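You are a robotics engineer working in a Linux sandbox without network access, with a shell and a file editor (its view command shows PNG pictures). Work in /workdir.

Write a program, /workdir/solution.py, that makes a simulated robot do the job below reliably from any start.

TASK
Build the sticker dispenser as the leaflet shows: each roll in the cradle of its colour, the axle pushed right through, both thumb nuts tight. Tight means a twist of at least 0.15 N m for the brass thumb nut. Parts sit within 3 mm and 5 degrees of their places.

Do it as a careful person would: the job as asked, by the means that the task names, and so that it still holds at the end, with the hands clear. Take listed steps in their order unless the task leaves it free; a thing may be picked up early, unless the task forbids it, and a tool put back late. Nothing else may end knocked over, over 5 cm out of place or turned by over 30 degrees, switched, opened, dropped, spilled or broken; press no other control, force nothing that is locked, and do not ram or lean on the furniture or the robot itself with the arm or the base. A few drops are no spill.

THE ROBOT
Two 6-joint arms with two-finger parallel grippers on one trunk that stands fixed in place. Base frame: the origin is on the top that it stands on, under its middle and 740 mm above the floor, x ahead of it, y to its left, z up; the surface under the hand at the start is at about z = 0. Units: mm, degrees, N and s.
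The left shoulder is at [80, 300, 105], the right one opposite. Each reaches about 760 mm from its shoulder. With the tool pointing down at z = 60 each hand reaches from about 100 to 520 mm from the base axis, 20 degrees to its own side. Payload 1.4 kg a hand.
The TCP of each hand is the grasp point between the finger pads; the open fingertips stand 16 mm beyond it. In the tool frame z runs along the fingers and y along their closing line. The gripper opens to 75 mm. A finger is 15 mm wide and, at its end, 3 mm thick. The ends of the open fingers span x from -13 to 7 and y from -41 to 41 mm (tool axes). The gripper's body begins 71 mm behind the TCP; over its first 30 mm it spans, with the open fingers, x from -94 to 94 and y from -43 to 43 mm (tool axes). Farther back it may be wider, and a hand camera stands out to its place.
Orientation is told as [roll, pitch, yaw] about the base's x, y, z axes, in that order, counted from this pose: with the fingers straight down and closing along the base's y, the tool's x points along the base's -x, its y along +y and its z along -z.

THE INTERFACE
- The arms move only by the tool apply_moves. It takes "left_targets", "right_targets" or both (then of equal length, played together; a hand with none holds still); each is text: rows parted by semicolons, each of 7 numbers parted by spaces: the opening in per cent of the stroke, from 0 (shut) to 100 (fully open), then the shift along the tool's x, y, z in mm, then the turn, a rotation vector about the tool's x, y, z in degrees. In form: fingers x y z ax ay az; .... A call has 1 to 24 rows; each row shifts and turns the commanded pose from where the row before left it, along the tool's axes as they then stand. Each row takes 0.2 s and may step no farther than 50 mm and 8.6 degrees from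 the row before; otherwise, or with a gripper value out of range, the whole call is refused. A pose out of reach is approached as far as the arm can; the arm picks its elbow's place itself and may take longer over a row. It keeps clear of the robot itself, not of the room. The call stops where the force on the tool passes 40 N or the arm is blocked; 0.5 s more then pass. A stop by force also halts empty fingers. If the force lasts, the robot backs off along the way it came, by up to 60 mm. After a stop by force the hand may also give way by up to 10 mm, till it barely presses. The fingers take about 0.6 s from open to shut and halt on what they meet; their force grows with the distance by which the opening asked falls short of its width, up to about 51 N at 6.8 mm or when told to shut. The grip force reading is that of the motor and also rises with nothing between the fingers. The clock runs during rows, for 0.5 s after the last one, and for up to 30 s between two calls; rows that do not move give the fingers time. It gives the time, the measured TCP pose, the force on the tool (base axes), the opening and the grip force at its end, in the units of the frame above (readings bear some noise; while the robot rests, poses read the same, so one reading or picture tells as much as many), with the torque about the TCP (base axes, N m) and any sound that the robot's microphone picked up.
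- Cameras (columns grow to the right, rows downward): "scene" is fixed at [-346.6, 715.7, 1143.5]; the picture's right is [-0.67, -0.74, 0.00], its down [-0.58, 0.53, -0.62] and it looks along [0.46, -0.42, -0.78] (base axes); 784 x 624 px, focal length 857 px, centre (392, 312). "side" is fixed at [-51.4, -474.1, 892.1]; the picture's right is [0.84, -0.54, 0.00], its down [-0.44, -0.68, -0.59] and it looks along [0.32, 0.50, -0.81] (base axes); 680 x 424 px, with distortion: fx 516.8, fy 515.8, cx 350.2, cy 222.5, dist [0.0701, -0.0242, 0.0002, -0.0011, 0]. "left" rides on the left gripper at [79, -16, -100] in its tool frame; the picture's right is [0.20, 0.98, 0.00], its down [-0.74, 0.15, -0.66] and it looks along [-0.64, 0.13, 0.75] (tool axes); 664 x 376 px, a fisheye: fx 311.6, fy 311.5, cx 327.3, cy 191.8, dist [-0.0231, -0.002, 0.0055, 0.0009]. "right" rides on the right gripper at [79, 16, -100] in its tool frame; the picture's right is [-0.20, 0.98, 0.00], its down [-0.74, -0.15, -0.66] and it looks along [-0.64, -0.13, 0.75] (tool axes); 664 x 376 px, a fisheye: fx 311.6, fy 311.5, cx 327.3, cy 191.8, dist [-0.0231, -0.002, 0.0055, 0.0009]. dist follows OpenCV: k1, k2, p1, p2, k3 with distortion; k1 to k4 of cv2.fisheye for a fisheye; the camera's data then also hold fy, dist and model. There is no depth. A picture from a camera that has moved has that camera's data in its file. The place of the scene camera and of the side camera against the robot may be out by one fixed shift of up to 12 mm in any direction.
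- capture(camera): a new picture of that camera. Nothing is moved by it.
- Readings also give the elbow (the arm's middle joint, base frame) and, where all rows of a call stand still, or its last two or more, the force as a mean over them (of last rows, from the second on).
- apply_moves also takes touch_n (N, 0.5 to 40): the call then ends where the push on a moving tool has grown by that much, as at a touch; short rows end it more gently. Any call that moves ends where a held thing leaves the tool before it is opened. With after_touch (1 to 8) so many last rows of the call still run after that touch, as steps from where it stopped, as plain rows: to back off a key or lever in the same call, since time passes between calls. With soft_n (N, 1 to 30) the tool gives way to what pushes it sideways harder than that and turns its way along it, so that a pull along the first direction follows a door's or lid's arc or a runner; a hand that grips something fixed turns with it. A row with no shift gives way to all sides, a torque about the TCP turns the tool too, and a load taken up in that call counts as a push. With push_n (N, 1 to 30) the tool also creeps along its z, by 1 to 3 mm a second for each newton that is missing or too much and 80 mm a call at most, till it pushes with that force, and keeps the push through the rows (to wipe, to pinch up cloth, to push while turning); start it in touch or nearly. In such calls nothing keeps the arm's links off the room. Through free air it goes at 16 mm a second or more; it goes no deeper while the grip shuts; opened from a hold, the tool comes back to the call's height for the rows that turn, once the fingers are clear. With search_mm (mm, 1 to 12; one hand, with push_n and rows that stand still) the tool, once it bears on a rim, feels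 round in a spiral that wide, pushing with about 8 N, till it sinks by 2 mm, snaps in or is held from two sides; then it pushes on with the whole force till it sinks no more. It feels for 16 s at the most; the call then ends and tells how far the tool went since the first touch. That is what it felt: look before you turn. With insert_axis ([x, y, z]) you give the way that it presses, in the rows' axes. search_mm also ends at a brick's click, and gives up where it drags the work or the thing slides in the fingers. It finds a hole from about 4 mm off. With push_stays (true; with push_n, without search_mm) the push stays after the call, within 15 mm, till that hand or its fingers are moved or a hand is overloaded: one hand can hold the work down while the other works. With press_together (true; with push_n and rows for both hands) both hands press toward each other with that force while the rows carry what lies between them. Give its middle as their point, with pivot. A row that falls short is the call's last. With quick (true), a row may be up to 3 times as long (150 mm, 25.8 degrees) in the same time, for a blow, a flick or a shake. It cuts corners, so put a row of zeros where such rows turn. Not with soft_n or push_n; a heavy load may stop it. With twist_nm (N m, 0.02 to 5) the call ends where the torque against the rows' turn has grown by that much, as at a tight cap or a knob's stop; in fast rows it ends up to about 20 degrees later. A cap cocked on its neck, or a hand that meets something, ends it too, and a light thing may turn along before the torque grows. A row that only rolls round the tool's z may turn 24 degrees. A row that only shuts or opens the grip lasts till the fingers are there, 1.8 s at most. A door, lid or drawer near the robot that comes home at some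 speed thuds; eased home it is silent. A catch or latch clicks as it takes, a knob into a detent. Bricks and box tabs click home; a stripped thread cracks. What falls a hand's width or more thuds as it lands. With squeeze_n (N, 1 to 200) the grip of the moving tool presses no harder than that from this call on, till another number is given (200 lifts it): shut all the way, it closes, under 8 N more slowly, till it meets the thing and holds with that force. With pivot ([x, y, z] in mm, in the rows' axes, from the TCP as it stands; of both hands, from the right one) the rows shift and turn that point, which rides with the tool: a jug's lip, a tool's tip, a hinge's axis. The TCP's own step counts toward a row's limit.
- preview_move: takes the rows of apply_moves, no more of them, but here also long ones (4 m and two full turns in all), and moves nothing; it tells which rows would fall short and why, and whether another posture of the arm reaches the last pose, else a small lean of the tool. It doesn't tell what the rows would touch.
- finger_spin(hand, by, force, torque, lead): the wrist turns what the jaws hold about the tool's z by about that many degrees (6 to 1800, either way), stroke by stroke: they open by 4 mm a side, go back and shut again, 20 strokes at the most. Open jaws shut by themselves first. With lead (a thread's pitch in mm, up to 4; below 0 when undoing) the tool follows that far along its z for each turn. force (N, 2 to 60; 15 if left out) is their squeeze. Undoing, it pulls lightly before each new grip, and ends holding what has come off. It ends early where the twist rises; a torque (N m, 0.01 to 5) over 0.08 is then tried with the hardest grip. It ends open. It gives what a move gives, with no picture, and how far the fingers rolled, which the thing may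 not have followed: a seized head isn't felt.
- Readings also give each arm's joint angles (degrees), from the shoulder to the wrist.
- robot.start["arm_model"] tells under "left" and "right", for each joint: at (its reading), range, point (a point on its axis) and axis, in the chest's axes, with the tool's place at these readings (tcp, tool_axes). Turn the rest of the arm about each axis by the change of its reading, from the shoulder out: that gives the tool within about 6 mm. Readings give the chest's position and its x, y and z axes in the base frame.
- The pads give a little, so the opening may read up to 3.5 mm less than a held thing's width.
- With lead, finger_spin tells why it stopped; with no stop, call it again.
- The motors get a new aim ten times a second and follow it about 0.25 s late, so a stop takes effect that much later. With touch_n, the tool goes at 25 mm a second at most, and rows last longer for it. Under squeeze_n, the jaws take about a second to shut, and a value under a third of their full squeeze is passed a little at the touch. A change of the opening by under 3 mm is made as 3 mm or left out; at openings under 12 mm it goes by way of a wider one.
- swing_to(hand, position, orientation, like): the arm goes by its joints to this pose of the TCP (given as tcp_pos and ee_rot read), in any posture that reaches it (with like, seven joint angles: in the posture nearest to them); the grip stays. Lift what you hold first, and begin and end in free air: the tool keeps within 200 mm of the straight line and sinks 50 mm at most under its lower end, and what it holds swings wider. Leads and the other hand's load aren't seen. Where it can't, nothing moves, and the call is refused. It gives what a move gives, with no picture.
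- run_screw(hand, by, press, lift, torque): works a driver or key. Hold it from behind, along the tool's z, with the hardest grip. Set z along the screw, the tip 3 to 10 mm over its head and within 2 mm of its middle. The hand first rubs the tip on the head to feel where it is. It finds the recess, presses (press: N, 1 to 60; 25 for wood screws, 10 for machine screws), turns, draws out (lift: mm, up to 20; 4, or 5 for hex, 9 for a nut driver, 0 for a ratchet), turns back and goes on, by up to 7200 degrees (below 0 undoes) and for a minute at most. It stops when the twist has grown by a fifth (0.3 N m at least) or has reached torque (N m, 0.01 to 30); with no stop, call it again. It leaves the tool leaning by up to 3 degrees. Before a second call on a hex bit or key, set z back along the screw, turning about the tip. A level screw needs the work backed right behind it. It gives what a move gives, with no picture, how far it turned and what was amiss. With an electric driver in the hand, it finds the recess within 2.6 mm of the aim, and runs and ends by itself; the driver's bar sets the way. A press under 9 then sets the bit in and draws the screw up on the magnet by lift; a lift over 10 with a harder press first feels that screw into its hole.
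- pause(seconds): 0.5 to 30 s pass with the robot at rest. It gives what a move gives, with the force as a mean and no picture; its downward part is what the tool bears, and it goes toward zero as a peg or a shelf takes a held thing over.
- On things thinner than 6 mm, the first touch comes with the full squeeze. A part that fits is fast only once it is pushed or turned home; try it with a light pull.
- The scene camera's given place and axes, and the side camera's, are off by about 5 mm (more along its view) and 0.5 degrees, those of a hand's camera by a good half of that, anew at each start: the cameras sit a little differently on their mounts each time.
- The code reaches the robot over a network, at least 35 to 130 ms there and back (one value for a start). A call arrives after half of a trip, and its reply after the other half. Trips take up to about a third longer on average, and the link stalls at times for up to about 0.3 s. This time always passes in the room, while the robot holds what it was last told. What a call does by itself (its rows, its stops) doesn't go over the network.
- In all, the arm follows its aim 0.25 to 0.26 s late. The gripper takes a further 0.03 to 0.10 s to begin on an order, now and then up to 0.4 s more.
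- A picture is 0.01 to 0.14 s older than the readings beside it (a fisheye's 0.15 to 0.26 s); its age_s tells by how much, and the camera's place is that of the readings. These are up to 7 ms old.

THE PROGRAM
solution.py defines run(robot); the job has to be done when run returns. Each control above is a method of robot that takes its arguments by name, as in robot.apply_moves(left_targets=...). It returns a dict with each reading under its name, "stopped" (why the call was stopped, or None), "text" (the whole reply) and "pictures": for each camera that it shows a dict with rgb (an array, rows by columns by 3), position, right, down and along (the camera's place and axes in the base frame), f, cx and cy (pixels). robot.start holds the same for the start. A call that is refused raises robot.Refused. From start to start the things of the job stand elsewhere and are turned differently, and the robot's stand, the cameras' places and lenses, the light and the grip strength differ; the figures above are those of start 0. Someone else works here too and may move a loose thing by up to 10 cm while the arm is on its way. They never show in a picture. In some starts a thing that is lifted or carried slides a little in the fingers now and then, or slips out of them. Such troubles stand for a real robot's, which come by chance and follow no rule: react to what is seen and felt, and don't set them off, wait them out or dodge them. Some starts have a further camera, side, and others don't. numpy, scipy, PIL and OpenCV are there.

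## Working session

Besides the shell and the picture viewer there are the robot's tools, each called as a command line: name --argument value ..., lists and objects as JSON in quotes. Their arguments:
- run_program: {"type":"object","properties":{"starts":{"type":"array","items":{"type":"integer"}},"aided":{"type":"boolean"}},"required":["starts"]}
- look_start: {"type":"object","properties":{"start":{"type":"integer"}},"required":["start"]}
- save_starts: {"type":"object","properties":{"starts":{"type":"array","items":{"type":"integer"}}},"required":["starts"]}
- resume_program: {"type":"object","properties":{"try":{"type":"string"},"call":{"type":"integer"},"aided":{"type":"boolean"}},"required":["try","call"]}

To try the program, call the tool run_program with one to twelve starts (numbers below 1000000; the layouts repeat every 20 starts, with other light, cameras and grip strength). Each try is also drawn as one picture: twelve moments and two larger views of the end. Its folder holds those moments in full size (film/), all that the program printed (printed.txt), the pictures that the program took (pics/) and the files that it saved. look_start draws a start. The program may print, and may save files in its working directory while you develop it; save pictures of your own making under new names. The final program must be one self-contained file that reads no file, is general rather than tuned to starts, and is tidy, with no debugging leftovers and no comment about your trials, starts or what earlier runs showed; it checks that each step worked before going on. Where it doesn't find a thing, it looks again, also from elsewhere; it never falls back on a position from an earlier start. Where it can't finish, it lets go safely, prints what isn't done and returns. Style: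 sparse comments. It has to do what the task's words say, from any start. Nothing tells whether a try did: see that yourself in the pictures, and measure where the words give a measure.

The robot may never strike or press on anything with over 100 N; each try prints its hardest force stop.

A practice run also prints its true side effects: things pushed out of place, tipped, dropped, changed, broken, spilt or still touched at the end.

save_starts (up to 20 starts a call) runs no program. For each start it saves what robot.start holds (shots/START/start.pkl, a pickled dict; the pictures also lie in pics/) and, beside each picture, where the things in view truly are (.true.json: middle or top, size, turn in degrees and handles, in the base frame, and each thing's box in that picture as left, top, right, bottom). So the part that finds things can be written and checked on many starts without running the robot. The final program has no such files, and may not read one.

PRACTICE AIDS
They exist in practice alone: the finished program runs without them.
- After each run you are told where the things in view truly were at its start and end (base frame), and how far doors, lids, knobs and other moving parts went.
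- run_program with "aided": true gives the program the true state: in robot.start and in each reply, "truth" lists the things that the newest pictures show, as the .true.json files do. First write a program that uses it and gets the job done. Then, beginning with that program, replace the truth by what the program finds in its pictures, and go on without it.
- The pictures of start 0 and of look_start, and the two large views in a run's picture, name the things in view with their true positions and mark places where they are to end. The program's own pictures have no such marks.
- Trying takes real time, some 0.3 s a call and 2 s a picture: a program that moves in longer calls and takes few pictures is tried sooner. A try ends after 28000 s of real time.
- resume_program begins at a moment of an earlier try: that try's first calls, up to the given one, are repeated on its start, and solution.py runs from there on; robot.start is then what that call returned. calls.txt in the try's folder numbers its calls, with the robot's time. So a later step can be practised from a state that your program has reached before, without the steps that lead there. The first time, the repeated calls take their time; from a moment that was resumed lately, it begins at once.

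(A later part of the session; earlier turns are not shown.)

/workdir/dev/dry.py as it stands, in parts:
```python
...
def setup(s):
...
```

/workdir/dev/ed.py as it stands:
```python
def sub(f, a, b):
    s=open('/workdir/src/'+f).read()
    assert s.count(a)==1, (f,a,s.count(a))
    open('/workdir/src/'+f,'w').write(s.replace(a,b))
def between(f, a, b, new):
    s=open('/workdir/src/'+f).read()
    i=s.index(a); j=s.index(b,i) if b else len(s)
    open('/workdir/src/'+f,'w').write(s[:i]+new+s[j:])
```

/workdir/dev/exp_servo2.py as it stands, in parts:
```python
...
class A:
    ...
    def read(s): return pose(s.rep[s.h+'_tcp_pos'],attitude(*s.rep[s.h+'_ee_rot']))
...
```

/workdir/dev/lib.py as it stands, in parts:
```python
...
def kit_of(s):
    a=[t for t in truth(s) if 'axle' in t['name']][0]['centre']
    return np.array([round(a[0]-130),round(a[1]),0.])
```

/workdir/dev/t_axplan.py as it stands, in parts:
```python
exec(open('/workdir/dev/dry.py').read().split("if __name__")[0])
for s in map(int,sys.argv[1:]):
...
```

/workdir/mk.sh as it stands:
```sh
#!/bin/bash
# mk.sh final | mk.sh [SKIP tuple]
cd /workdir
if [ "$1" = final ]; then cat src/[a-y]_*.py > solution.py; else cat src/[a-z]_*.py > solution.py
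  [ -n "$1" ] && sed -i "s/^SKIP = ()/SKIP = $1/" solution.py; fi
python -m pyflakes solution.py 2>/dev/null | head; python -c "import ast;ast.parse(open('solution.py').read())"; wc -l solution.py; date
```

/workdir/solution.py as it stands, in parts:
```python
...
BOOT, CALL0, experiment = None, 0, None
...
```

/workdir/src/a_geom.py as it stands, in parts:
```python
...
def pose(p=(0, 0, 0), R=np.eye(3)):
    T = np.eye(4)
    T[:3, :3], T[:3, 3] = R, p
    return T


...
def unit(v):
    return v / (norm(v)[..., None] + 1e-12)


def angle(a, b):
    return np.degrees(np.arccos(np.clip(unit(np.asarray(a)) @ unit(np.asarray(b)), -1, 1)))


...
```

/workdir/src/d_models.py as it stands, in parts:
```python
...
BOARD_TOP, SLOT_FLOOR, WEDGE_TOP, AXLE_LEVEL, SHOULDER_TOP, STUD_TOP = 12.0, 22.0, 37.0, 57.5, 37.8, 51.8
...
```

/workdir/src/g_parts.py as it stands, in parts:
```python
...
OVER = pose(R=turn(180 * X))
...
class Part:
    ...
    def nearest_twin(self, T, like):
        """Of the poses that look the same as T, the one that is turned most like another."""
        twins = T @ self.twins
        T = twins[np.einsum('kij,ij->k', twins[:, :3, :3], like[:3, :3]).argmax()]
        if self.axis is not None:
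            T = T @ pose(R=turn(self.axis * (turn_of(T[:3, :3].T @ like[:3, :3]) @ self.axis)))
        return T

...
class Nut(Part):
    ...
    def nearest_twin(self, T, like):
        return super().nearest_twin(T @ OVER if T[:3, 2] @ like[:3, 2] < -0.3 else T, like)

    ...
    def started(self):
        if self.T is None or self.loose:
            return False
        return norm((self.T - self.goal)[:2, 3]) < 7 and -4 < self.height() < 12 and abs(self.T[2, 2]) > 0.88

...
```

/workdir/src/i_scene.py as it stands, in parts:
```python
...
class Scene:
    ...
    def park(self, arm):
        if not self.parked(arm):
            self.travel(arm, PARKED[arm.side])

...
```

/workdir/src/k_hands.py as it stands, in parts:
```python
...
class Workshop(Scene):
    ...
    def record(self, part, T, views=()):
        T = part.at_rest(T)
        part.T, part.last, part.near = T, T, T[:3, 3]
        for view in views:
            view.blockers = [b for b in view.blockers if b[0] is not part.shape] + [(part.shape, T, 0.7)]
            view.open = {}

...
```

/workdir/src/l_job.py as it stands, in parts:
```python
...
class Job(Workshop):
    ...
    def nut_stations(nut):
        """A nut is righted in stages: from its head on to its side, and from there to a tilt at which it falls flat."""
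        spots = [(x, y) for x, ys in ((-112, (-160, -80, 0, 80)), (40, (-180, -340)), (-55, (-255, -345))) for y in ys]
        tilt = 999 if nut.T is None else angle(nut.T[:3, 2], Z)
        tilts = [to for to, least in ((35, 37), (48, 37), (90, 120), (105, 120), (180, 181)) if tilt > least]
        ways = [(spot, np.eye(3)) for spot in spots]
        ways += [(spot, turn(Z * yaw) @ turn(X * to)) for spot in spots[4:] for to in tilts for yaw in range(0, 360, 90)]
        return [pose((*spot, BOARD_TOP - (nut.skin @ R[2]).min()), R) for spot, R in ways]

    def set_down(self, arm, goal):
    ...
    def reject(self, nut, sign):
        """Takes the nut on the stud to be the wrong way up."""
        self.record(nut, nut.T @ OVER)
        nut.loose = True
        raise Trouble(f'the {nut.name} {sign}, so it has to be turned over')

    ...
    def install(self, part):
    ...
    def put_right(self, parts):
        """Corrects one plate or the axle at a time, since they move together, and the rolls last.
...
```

```bash
cd /workdir && python - <<'E'
exec(open('dev/ed.py').read())
sub('l_job.py', '''        self.record(nut, nut.T @ OVER)
''', '''        self.record(nut, nut.nearest_twin(nut.T, nut.goal @ OVER))
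''')
sub('l_job.py', '''        """A nut is righted in stages: from its head on to its side, and from there to a tilt at which it falls flat."""
''', '''        """A nut is righted in stages: from its head on to its side, and from there to a tilt at which it falls flat.

        One that is upside down on its stud binds there in a slanted grip, so it is first laid down as it is.
        """
''')
sub('l_job.py', '''        return [pose((*spot, BOARD_TOP - (nut.skin @ R[2]).min()), R) for spot, R in ways]
''', '''        if nut.started():
            ways = [(spot, OVER[:3, :3]) for spot in spots[4:]]
        return [pose((*spot, BOARD_TOP - (nut.skin @ R[2]).min()), R) for spot, R in ways]
''')
E
./mk.sh; cat dev/dry.py
```

```text
2371 solution.py
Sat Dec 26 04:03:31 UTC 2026
exec(open('/workdir/dev/lib.py').read())
import traceback
NUTS={0:[(147,-176,18),(129,-271,11,90)],1:[(230,-180,18),(215,-219,18)],2:[(230,-230,18),(259,-329,18)],3:[(191,-231,18),(129,-175,11,43)],4:[(252,-222,18),(176,-128,6)],
5:[(230,-130,18),(76,-167,6)],6:[(246,-281,18),(192,-338,18)],8:[(212,-124,18),(230,-80,18)],9:[(230,-230,18),(193,-300,18)],12:[(230,-80,18),(176,-187,6)],13:[(195,-174,18),(180,-130,18)],
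15:[(125,-227,6),(180,-305,18)],16:[(230,-330,18),(166,-404,6)],18:[(230,-280,18),(223,-324,18)]}
class Fake:
    class Refused(Exception): pass
    def __init__(s,n):
        s.start=start(n); s.r=dict(s.start); s.r['stopped']=None; s.r['text']=''; s.t=0; s.grip=0
    def put(s,h,T):
        s.r[h+'_tcp_pos']=T[:3,3].copy(); s.r[h+'_ee_rot']=Rotation.from_matrix(T[:3,:3]@DOWN).as_euler('xyz',degrees=True)
    def apply_moves(s,left_targets=None,right_targets=None,**k):
        h='left' if left_targets else 'right'; T=tcp(s.r,h)
        for row in (left_targets or right_targets).split(';'):
            v=np.array(row.split(),float); T=T@nudge(v[1:]); s.t+=.2
            q=joints(h,T)
            if spare(q)<-1.9: print('LIMIT',q)
        s.t+=.6; s.put(h,T); s.r[h+'_width']=max(v[0]*.755,s.grip if v[0]==0 else 0); return dict(s.r)
    def preview_move(s,left_targets=None,right_targets=None):
        h='left' if left_targets else 'right'; s.np=getattr(s,'np',0)+1
        if ';' in (left_targets or right_targets): return dict(text='ok')
        q=joints(h,tcp(s.r,h)@nudge(np.array((left_targets or right_targets).split(),float)[1:])); return dict(text='ok' if own_room(h,q)>-1 else 'fall short')
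    def swing_to(s,**k): return dict(s.r)
    def finger_spin(s,**k): s.r['stopped']='twist'; r=dict(s.r); s.r['stopped']=None; return r
class V: pass
def look(self,arm):
    v=V(); v.tool=arm.T; v.T=arm.T@arm.mount; v.blockers=[]; v.located=True; self.robot.t+=.1; return v
Scene.look=look
def refit(self,part,views,T=None):
    m=self.move
    if norm(part.T[:3,3]-m.end[:3,3])<14 and norm(part.T[:3,3]-m.start[:3,3])>0.01: self.record(part,m.end)
    return True
Job.refit=refit
Job.fit_held=lambda self,arm,views: arm.T@arm.hold
_pick=Job.pick
def pick(self,part,move,*a):
    self.move=move; self.robot.grip=move.grip.width; g=move.start@move.grip.T; e=move.end@move.grip.T
    self.out.append(f"{part.name.split()[0][:3]}:{move.arm.side[0]}{move.cost:.1f}"+('' if move.final else f'>{move.end[:2,3].round(0)}')+(f'w{move.grip.width}' if move.grip.width in(22,19.6) and 'nut' not in part.name else ''))
    return _pick(self,part,move,*a)
Job.pick=pick
_w=Job.watch
def watch(self,*a):
    r=_w(self,*a); self.out.append('W' if r else 'NOWATCH'); return r
Job.watch=watch
def tighten(self,nut):
    arm,tools=self.stroke(nut); self.out.append(f'T{arm.side[0]}{len(tools)}'); nut.tight=True; nut.T=nut.goal
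Job.tighten=tighten
def fnd(self,p,views=()):
    p.T=pose((*self.move.end[:2,3],BOARD_TOP+6)); return True
Job.find=fnd
def setup(s):
    j=Job(Fake(s)); K=kit_of(s); j.belief.kit=pose(K); j.out=[]
    Arm.lag=staticmethod(lambda q: np.full(6,.001))
    for p in [*j.plates,j.axle,j.bar]: p.T=pose(p.near)
    for p in j.rolls:
        t=[t for t in truth(s) if t['name'].startswith(p.colour)][0]
        p.T=pose(t['centre']-K,turn(Z*(t['yaw']-90)))
    for p,n in zip(j.nuts,NUTS.get(s,[K+(-100,-260,18),K+(-100,-335,18)])): p.T=pose(np.array(n[:3])-K,turn(Y*(n[3] if len(n)>3 else 0)))
    return j
if __name__=='__main__':
  for s in map(int,sys.argv[1:]):
    j=setup(s); t=time.time()
    try:
        for a in j.arms: j.park(a)
        for p in j.parts:
            if isinstance(p,Plate): p.T=p.goal
            else: j.install(p)
        for p in (j.plates[0],j.plates[3],j.plates[6],j.rolls[0],j.rolls[5]):
            j.pinch(p); a=[a for a in j.arms if not j.parked(a)][0]; j.out.append(f'P{a.side[0]}{np.degrees(np.arccos(-a.T[2,2])):.0f}')
        j.axle.T=shifted(j.axle.goal,-3*Y); j.install(j.axle)
    except Exception as e:
        print(repr(e)) if isinstance(e,Trouble) else traceback.print_exc()
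    print(s,' '.join(j.out),f'previews {getattr(j.robot,"np",0)} sim {j.robot.t:.0f} cpu {time.time()-t:.0f}',flush=True)
```

```bash
cd /workdir && export OMP_NUM_THREADS=1 && cat > dev/t_flip.py <<'E'
__name__='x'
exec(open('/workdir/dev/dry.py').read())
def fnd(self,p,views=()):
    R=self.move.end[:3,:3]; tilt=angle(R[:,2],Z)
    if tilt<60: p.T=pose((*self.move.end[:2,3],BOARD_TOP+6))
    else:
        z=unit(R[:,2]*(1,1,0)); x=np.cross(Z,z); p.T=pose((*self.move.end[:2,3],BOARD_TOP+11),np.c_[x,np.cross(z,x),z])
    return True
Job.find=fnd
for s in map(int,sys.argv[1:]):
  for k in (0,1):
    j=setup(s); t=time.time()
    for p in j.parts[:-2]+j.nuts[:k]: p.T=p.goal
    for a in j.arms: j.park(a)
    n=j.nuts[k]; n.T=n.goal@OVER; n.loose=True
    try: j.install(n)
    except Exception as e:
        print(repr(e)) if isinstance(e,Trouble) else traceback.print_exc()
    print(s,k,kit_of(s)[:2],' '.join(j.out),f'cpu {time.time()-t:.0f}',flush=True)
E
(timeout 550 python dev/t_flip.py 0 1 2 4 2>&1 | grep -E "^[0-9]+ [01] |Trouble|Trying|Error" > v/f1.txt &  timeout 550 python dev/t_flip.py 6 8 13 15 16 2>&1 | grep -E "^[0-9]+ [01] |Trouble|Trying|Error" > v/f2.txt; wait); cat v/f1.txt v/f2.txt
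```

```text
0 0 [280.  80.] thu:l0.4>[  40. -180.] thu:r3.3>[  40. -340.] thu:r4.4>[ -55. -255.] thu:l1.1 Tl25 cpu 5
0 1 [280.  80.] thu:r0.0>[ -55. -345.] thu:r3.3>[  40. -340.] thu:r4.4>[ -55. -255.] thu:r0.1 Tl25 cpu 3
1 0 [330.  80.] thu:l1.0>[  40. -180.] thu:r3.3>[  40. -340.] thu:r4.6>[ -55. -255.] thu:l3.1 Tl25 cpu 4
1 1 [330.  80.] thu:r0.0>[ -55. -255.] thu:r3.3>[  40. -340.] thu:r4.6>[ -55. -255.] thu:r0.1 Tl25 cpu 4
2 0 [330.  30.] thu:r1.0>[  40. -340.] thu:r3.3>[  40. -340.] thu:r3.5>[ -55. -255.] thu:r0.1>[-112.    0.] thu:l0.1 Tl25 cpu 3
2 1 [330.  30.] thu:r0.0>[  40. -340.] thu:r3.3>[  40. -340.] thu:r4.6>[ -55. -255.] thu:r0.1 Tr25 cpu 3
4 0 [330. 130.] thu:l0.4>[  40. -180.] thu:r6.3>[ -55. -255.] thu:r2.1>[ -55. -255.] thu:l0.8 Tl25 cpu 4
4 1 [330. 130.] thu:r0.1>[  40. -340.] thu:r6.4>[ -55. -255.] thu:r2.2>[ -55. -345.] thu:r0.3 Tl25 cpu 3
6 0 [330. -20.] thu:r0.3>[ -55. -345.] thu:r3.3>[  40. -340.] thu:r3.6>[ -55. -255.] thu:r2.0 Tl25 cpu 4
6 1 [330. -20.] thu:r0.0>[ -55. -345.] thu:r3.3>[  40. -340.] thu:r4.7>[  40. -340.] thu:r0.1 Tr25 cpu 3
8 0 [330. 180.] thu:l0.2>[  40. -180.] thu:r6.3>[ -55. -255.] thu:r2.1>[ -55. -345.] thu:l1.7 Tl25 cpu 3
8 1 [330. 180.] thu:l0.1>[  40. -180.] thu:r6.3>[ -55. -255.] thu:r2.2>[ -55. -345.] thu:r0.8 Tl25 cpu 4
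13 0 [280. 130.] thu:l0.1>[  40. -180.] thu:r5.5>[ -55. -255.] thu:r2.1>[ -55. -255.] thu:l0.3 Tl25 cpu 3
13 1 [280. 130.] thu:r0.0>[  40. -180.] thu:r5.5>[ -55. -255.] thu:r2.1>[ -55. -255.] thu:r0.1 Tl25 cpu 4
15 0 [280.  30.] thu:r1.0>[  40. -180.] thu:r3.3>[  40. -340.] thu:r4.7>[ -55. -255.] thu:r0.1>[-112.  -80.] thu:l0.1 Tl25 cpu 5
15 1 [280.  30.] thu:r0.0>[  40. -180.] thu:r3.3>[  40. -340.] thu:r4.7>[ -55. -255.] thu:r0.1 Tl25 cpu 4
16 0 [330. -70.] thu:r0.3>[ -55. -345.] thu:r3.3>[  40. -180.] thu:r3.8>[ -55. -255.] thu:r1.2 Tl25 cpu 3
16 1 [330. -70.] thu:r0.0>[ -55. -345.] thu:r3.3>[  40. -180.] thu:r3.8>[ -55. -255.] thu:r0.1 Tr25 cpu 3
```

```bash
cd /workdir && export OMP_NUM_THREADS=1 && cat > dev/x_nut2.py <<'E'
def experiment(job):
    job.nuts[0].tight = True
    job.install(job.nuts[1])
    job.put_right([*job.plates, job.axle, *job.rolls])
E
python dev/resume.py 038_start140 165 dev/x_nut2.py
```

```text
try 038_start140 call 701 pic 165 t 1147.7 ['701 1147.7 s capture']
```

resume_program --try "038_start140" --call 701

```text
start 140: the program ran to its end; ended at 1611 s after 322 calls; force stops 0; side effects: none; picture: runs/039_start140/film.png
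truly, at the start (base frame, mm): divider plate middle [340.0, 490.0, 36.0], turned 0.0 degrees; divider plate middle [340.0, 451.0, 36.0], turned 0.0 degrees; divider plate middle [340.0, 412.0, 36.0], turned 0.0 degrees; divider plate middle [340.0, 373.0, 36.0], turned 0.0 degrees; divider plate middle [340.0, 334.0, 36.0], turned 0.0 degrees; divider plate middle [340.0, 295.0, 36.0], turned 0.0 degrees; divider plate middle [340.0, 256.0, 36.0], turned 0.0 degrees; purple sticker roll middle [425.0, -251.0, 40.0], turned 125.0 degrees; yellow sticker roll middle [265.0, -135.0, 40.0], turned -90.0 degrees; green sticker roll middle [404.0, -335.0, 40.0], turned -107.0 degrees; blue sticker roll middle [373.0, -80.0, 40.0], turned -58.0 degrees; red sticker roll middle [215.0, -297.0, 40.0], turned 93.0 degrees; orange sticker roll middle [203.0, -204.0, 40.0], turned 23.0 degrees; steel axle middle [410.0, 80.0, 28.0], turned -90.0 degrees; peel bar middle [200.0, 375.0, 27.0], turned -90.0 degrees; brass thumb nut middle [147.0, -176.0, 18.0], turned -84.0 degrees
truly, at the end (base frame, mm): divider plate middle [280.0, 179.0, 46.0], turned 0.0 degrees; divider plate middle [280.0, 146.0, 46.0], turned 0.0 degrees; divider plate middle [280.0, 113.0, 46.0], turned 0.0 degrees; divider plate middle [280.0, 80.0, 46.0], turned 0.0 degrees; divider plate middle [280.0, 47.0, 46.0], turned 0.0 degrees; divider plate middle [279.0, 14.0, 46.0], turned 0.0 degrees; divider plate middle [280.0, -19.0, 46.0], turned 0.0 degrees; purple sticker roll middle [280.0, 164.0, 58.0], turned -90.0 degrees; yellow sticker roll middle [279.0, 130.0, 58.0], turned -90.0 degrees; green sticker roll middle [279.0, 97.0, 58.0], turned -90.0 degrees; blue sticker roll middle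 [280.0, 65.0, 58.0], turned -90.0 degrees; red sticker roll middle [280.0, 32.0, 58.0], turned -90.0 degrees; orange sticker roll middle [281.0, -3.0, 58.0], turned 90.0 degrees; steel axle middle [280.0, 80.0, 57.0], turned -90.0 degrees; peel bar middle [218.0, 81.0, 40.0], turned 90.0 degrees; brass thumb nut middle [218.0, 194.0, 49.0], turned 151.0 degrees
```

```bash
cd /workdir; grep -E "^PLAN|Trying|Stopped|built|Not done|BASE SLID|STRAIN|refit|study|held|REVIEW" runs/039_start140/printed.txt | cut -c1-150 | head -60
```

```text
Trying again: the thumb nut 2 slid down its stud, so it has to be turned over.
PLAN thumb nut 2 right cost 0.0 via [  40. -180.   18.] w 22 z [-0.  0. -1.] [ 0. -0. -1.] 0.3s
  refit thumb nut 2 ok 0.74 n69 [ -62.  -114.3   49.2] off 0.4 mm 0.4 deg
  held thumb nut 2 0.94/47 v1 sure at [102.1 -64.9  -7.2   0.3  -0.3   0. ] hold [-1.2  0.  10.5] chg [-0.7 -0.1 -0.3]
  held thumb nut 2 0.90/45 v1 sure at [100.5 -65.9 -18.8  -0.    0.   -0. ] hold [-1.   0.1 10.3] chg [ 0.2 -0.3 -0.1]
  held thumb nut 2 0.79/40 v1 sure at [101.  -66.4 -31.8   0.1  -0.1  -0. ] hold [-0.9  0.  10.1] chg [ 0.1 -0.1 -0.1]
  refit thumb nut 2 ok 0.68 n64 [  38.8 -180.3   17.6] off 124.8 mm 0.2 deg
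PLAN thumb nut 2 right cost 6.9 via [ -55.   -255.     24.05] w 22 z [ 0.67  0.38 -0.64] [-0.43  0.2  -0.88] 2.8s
  refit thumb nut 2 ok 0.74 n63 [  38.4 -180.1   17.9] off 124.2 mm 0.3 deg
  held thumb nut 2 1.00/30 v1 sure at [   6.9 -140.8   -1.9    0.6 -104.1    0.1] hold [ 1.3  0.  14. ] chg [0.4 0.8 1.1]
  held thumb nut 2 1.00/30 v1 sure at [   6.8 -141.2  -13.8    0.  -104.3    0. ] hold [ 1.3  0.1 14.2] chg [0.  0.1 0.6]
  held thumb nut 2 0.80/24 v1 sure at [   7.  -140.8  -26.8   -0.  -104.6   -0. ] hold [ 1.4  0.1 14.3] chg [0.  0.1 0.3]
  refit thumb nut 2 ok 0.40 n36 [ -51.6 -254.5   22.7] off 143.4 mm 104.7 deg
  study thumb nut 2 True [ -51.78 -254.15   22.45]
PLAN thumb nut 2 right cost 2.9 via [ -55.   -345.     23.15] w 22 z [ 0.64 -0.19 -0.74] [ 0.    0.26 -0.97] 0.8s
  refit thumb nut 2 ok 0.70 n59 [ -51.8 -254.3   22.5] off 143.2 mm 89.9 deg
Trying again: the right arm halted: out of reach.
PLAN thumb nut 2 left cost 3.1 via [  40.   -180.     23.15] w 22 z [ 0.64 -0.18 -0.74] [-0.17 -0.38 -0.91] 1.1s
  refit thumb nut 2 ok 0.76 n70 [ -52.7 -254.2   22.3] off 143.1 mm 89.9 deg
  held thumb nut 2 0.88/44 v1 sure at [106.4 -64.2  -0.8   0.1 -35.6   0. ] hold [-2.5 -0.  16.9] chg [-2.2 -0.  -0. ]
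  held thumb nut 2 0.81/41 v1 sure at [102.4 -64.4 -16.    0.3 -34.5   0. ] hold [-2.5 -0.1 17. ] chg [0.  0.  0.4]
  held thumb nut 2 0.93/47 v1 sure at [101.3 -65.2 -25.8   0.1 -34.3   0. ] hold [-2.3 -0.1 16.7] chg [ 0.2 -0.3  0.2]
  refit thumb nut 2 ok 0.55 n49 [  46.8 -178.6   23.5] off 129.2 mm 34.1 deg
  study thumb nut 2 True [  45.86 -179.23   17.56]
PLAN thumb nut 2 right cost 0.2 final w 22 z [ 0.   -0.01 -1.  ] [ 0.  0. -1.] 0.2s
  refit thumb nut 2 ok 0.82 n76 [  45.6 -179.5   17.9] off 129.8 mm 0.4 deg
  held thumb nut 2 0.86/44 v1 sure at [ 0.3 -0.6 24.3  0.1 -0.1 -0. ] hold [-0.7  0.  10.2] chg [-0.2 -0.5 -0.3]
  held thumb nut 2 0.85/43 v1 sure at [-0.6  0.5 11.3  0.1  0.1  0. ] hold [-0.7  0.  10.1] chg [ 0.  -0.1 -0.1]
  held thumb nut 2 0.81/41 v1 sure at [-0.1  0.4 12.6  0.  -0.1  0. ] hold [-0.6  0.  10. ] chg [ 0.1 -0.1  0. ]
  held thumb nut 2 0.88/44 v1 sure at [-0.3 -0.2  6.3 -0.1 -0.1  0. ] hold [-0.4  0.1 10.1] chg [0.2 0.1 0.2]
  refit thumb nut 2 ok 0.73 n69 [ -62.2 -113.9   55.6] off 6.3 mm 0.2 deg
STRAIN left z 49.4 idle 0.10 most 0.27 turned 13
STRAIN left z 49.4 idle 0.10 most 0.28 turned 16
REVIEW wrong: []
Stopped: experiment over.
The dispenser is built.
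```

```bash
cd /workdir && ./mk.sh && rm -rf v/src_bak_040 && cp -r src v/src_bak_040 && tail -1 solution.py | cut -c1-60 && grep -c "^BOOT = {" solution.py
```

```text
2371 solution.py
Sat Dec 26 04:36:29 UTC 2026
        print(' ' * 3000)
0
```

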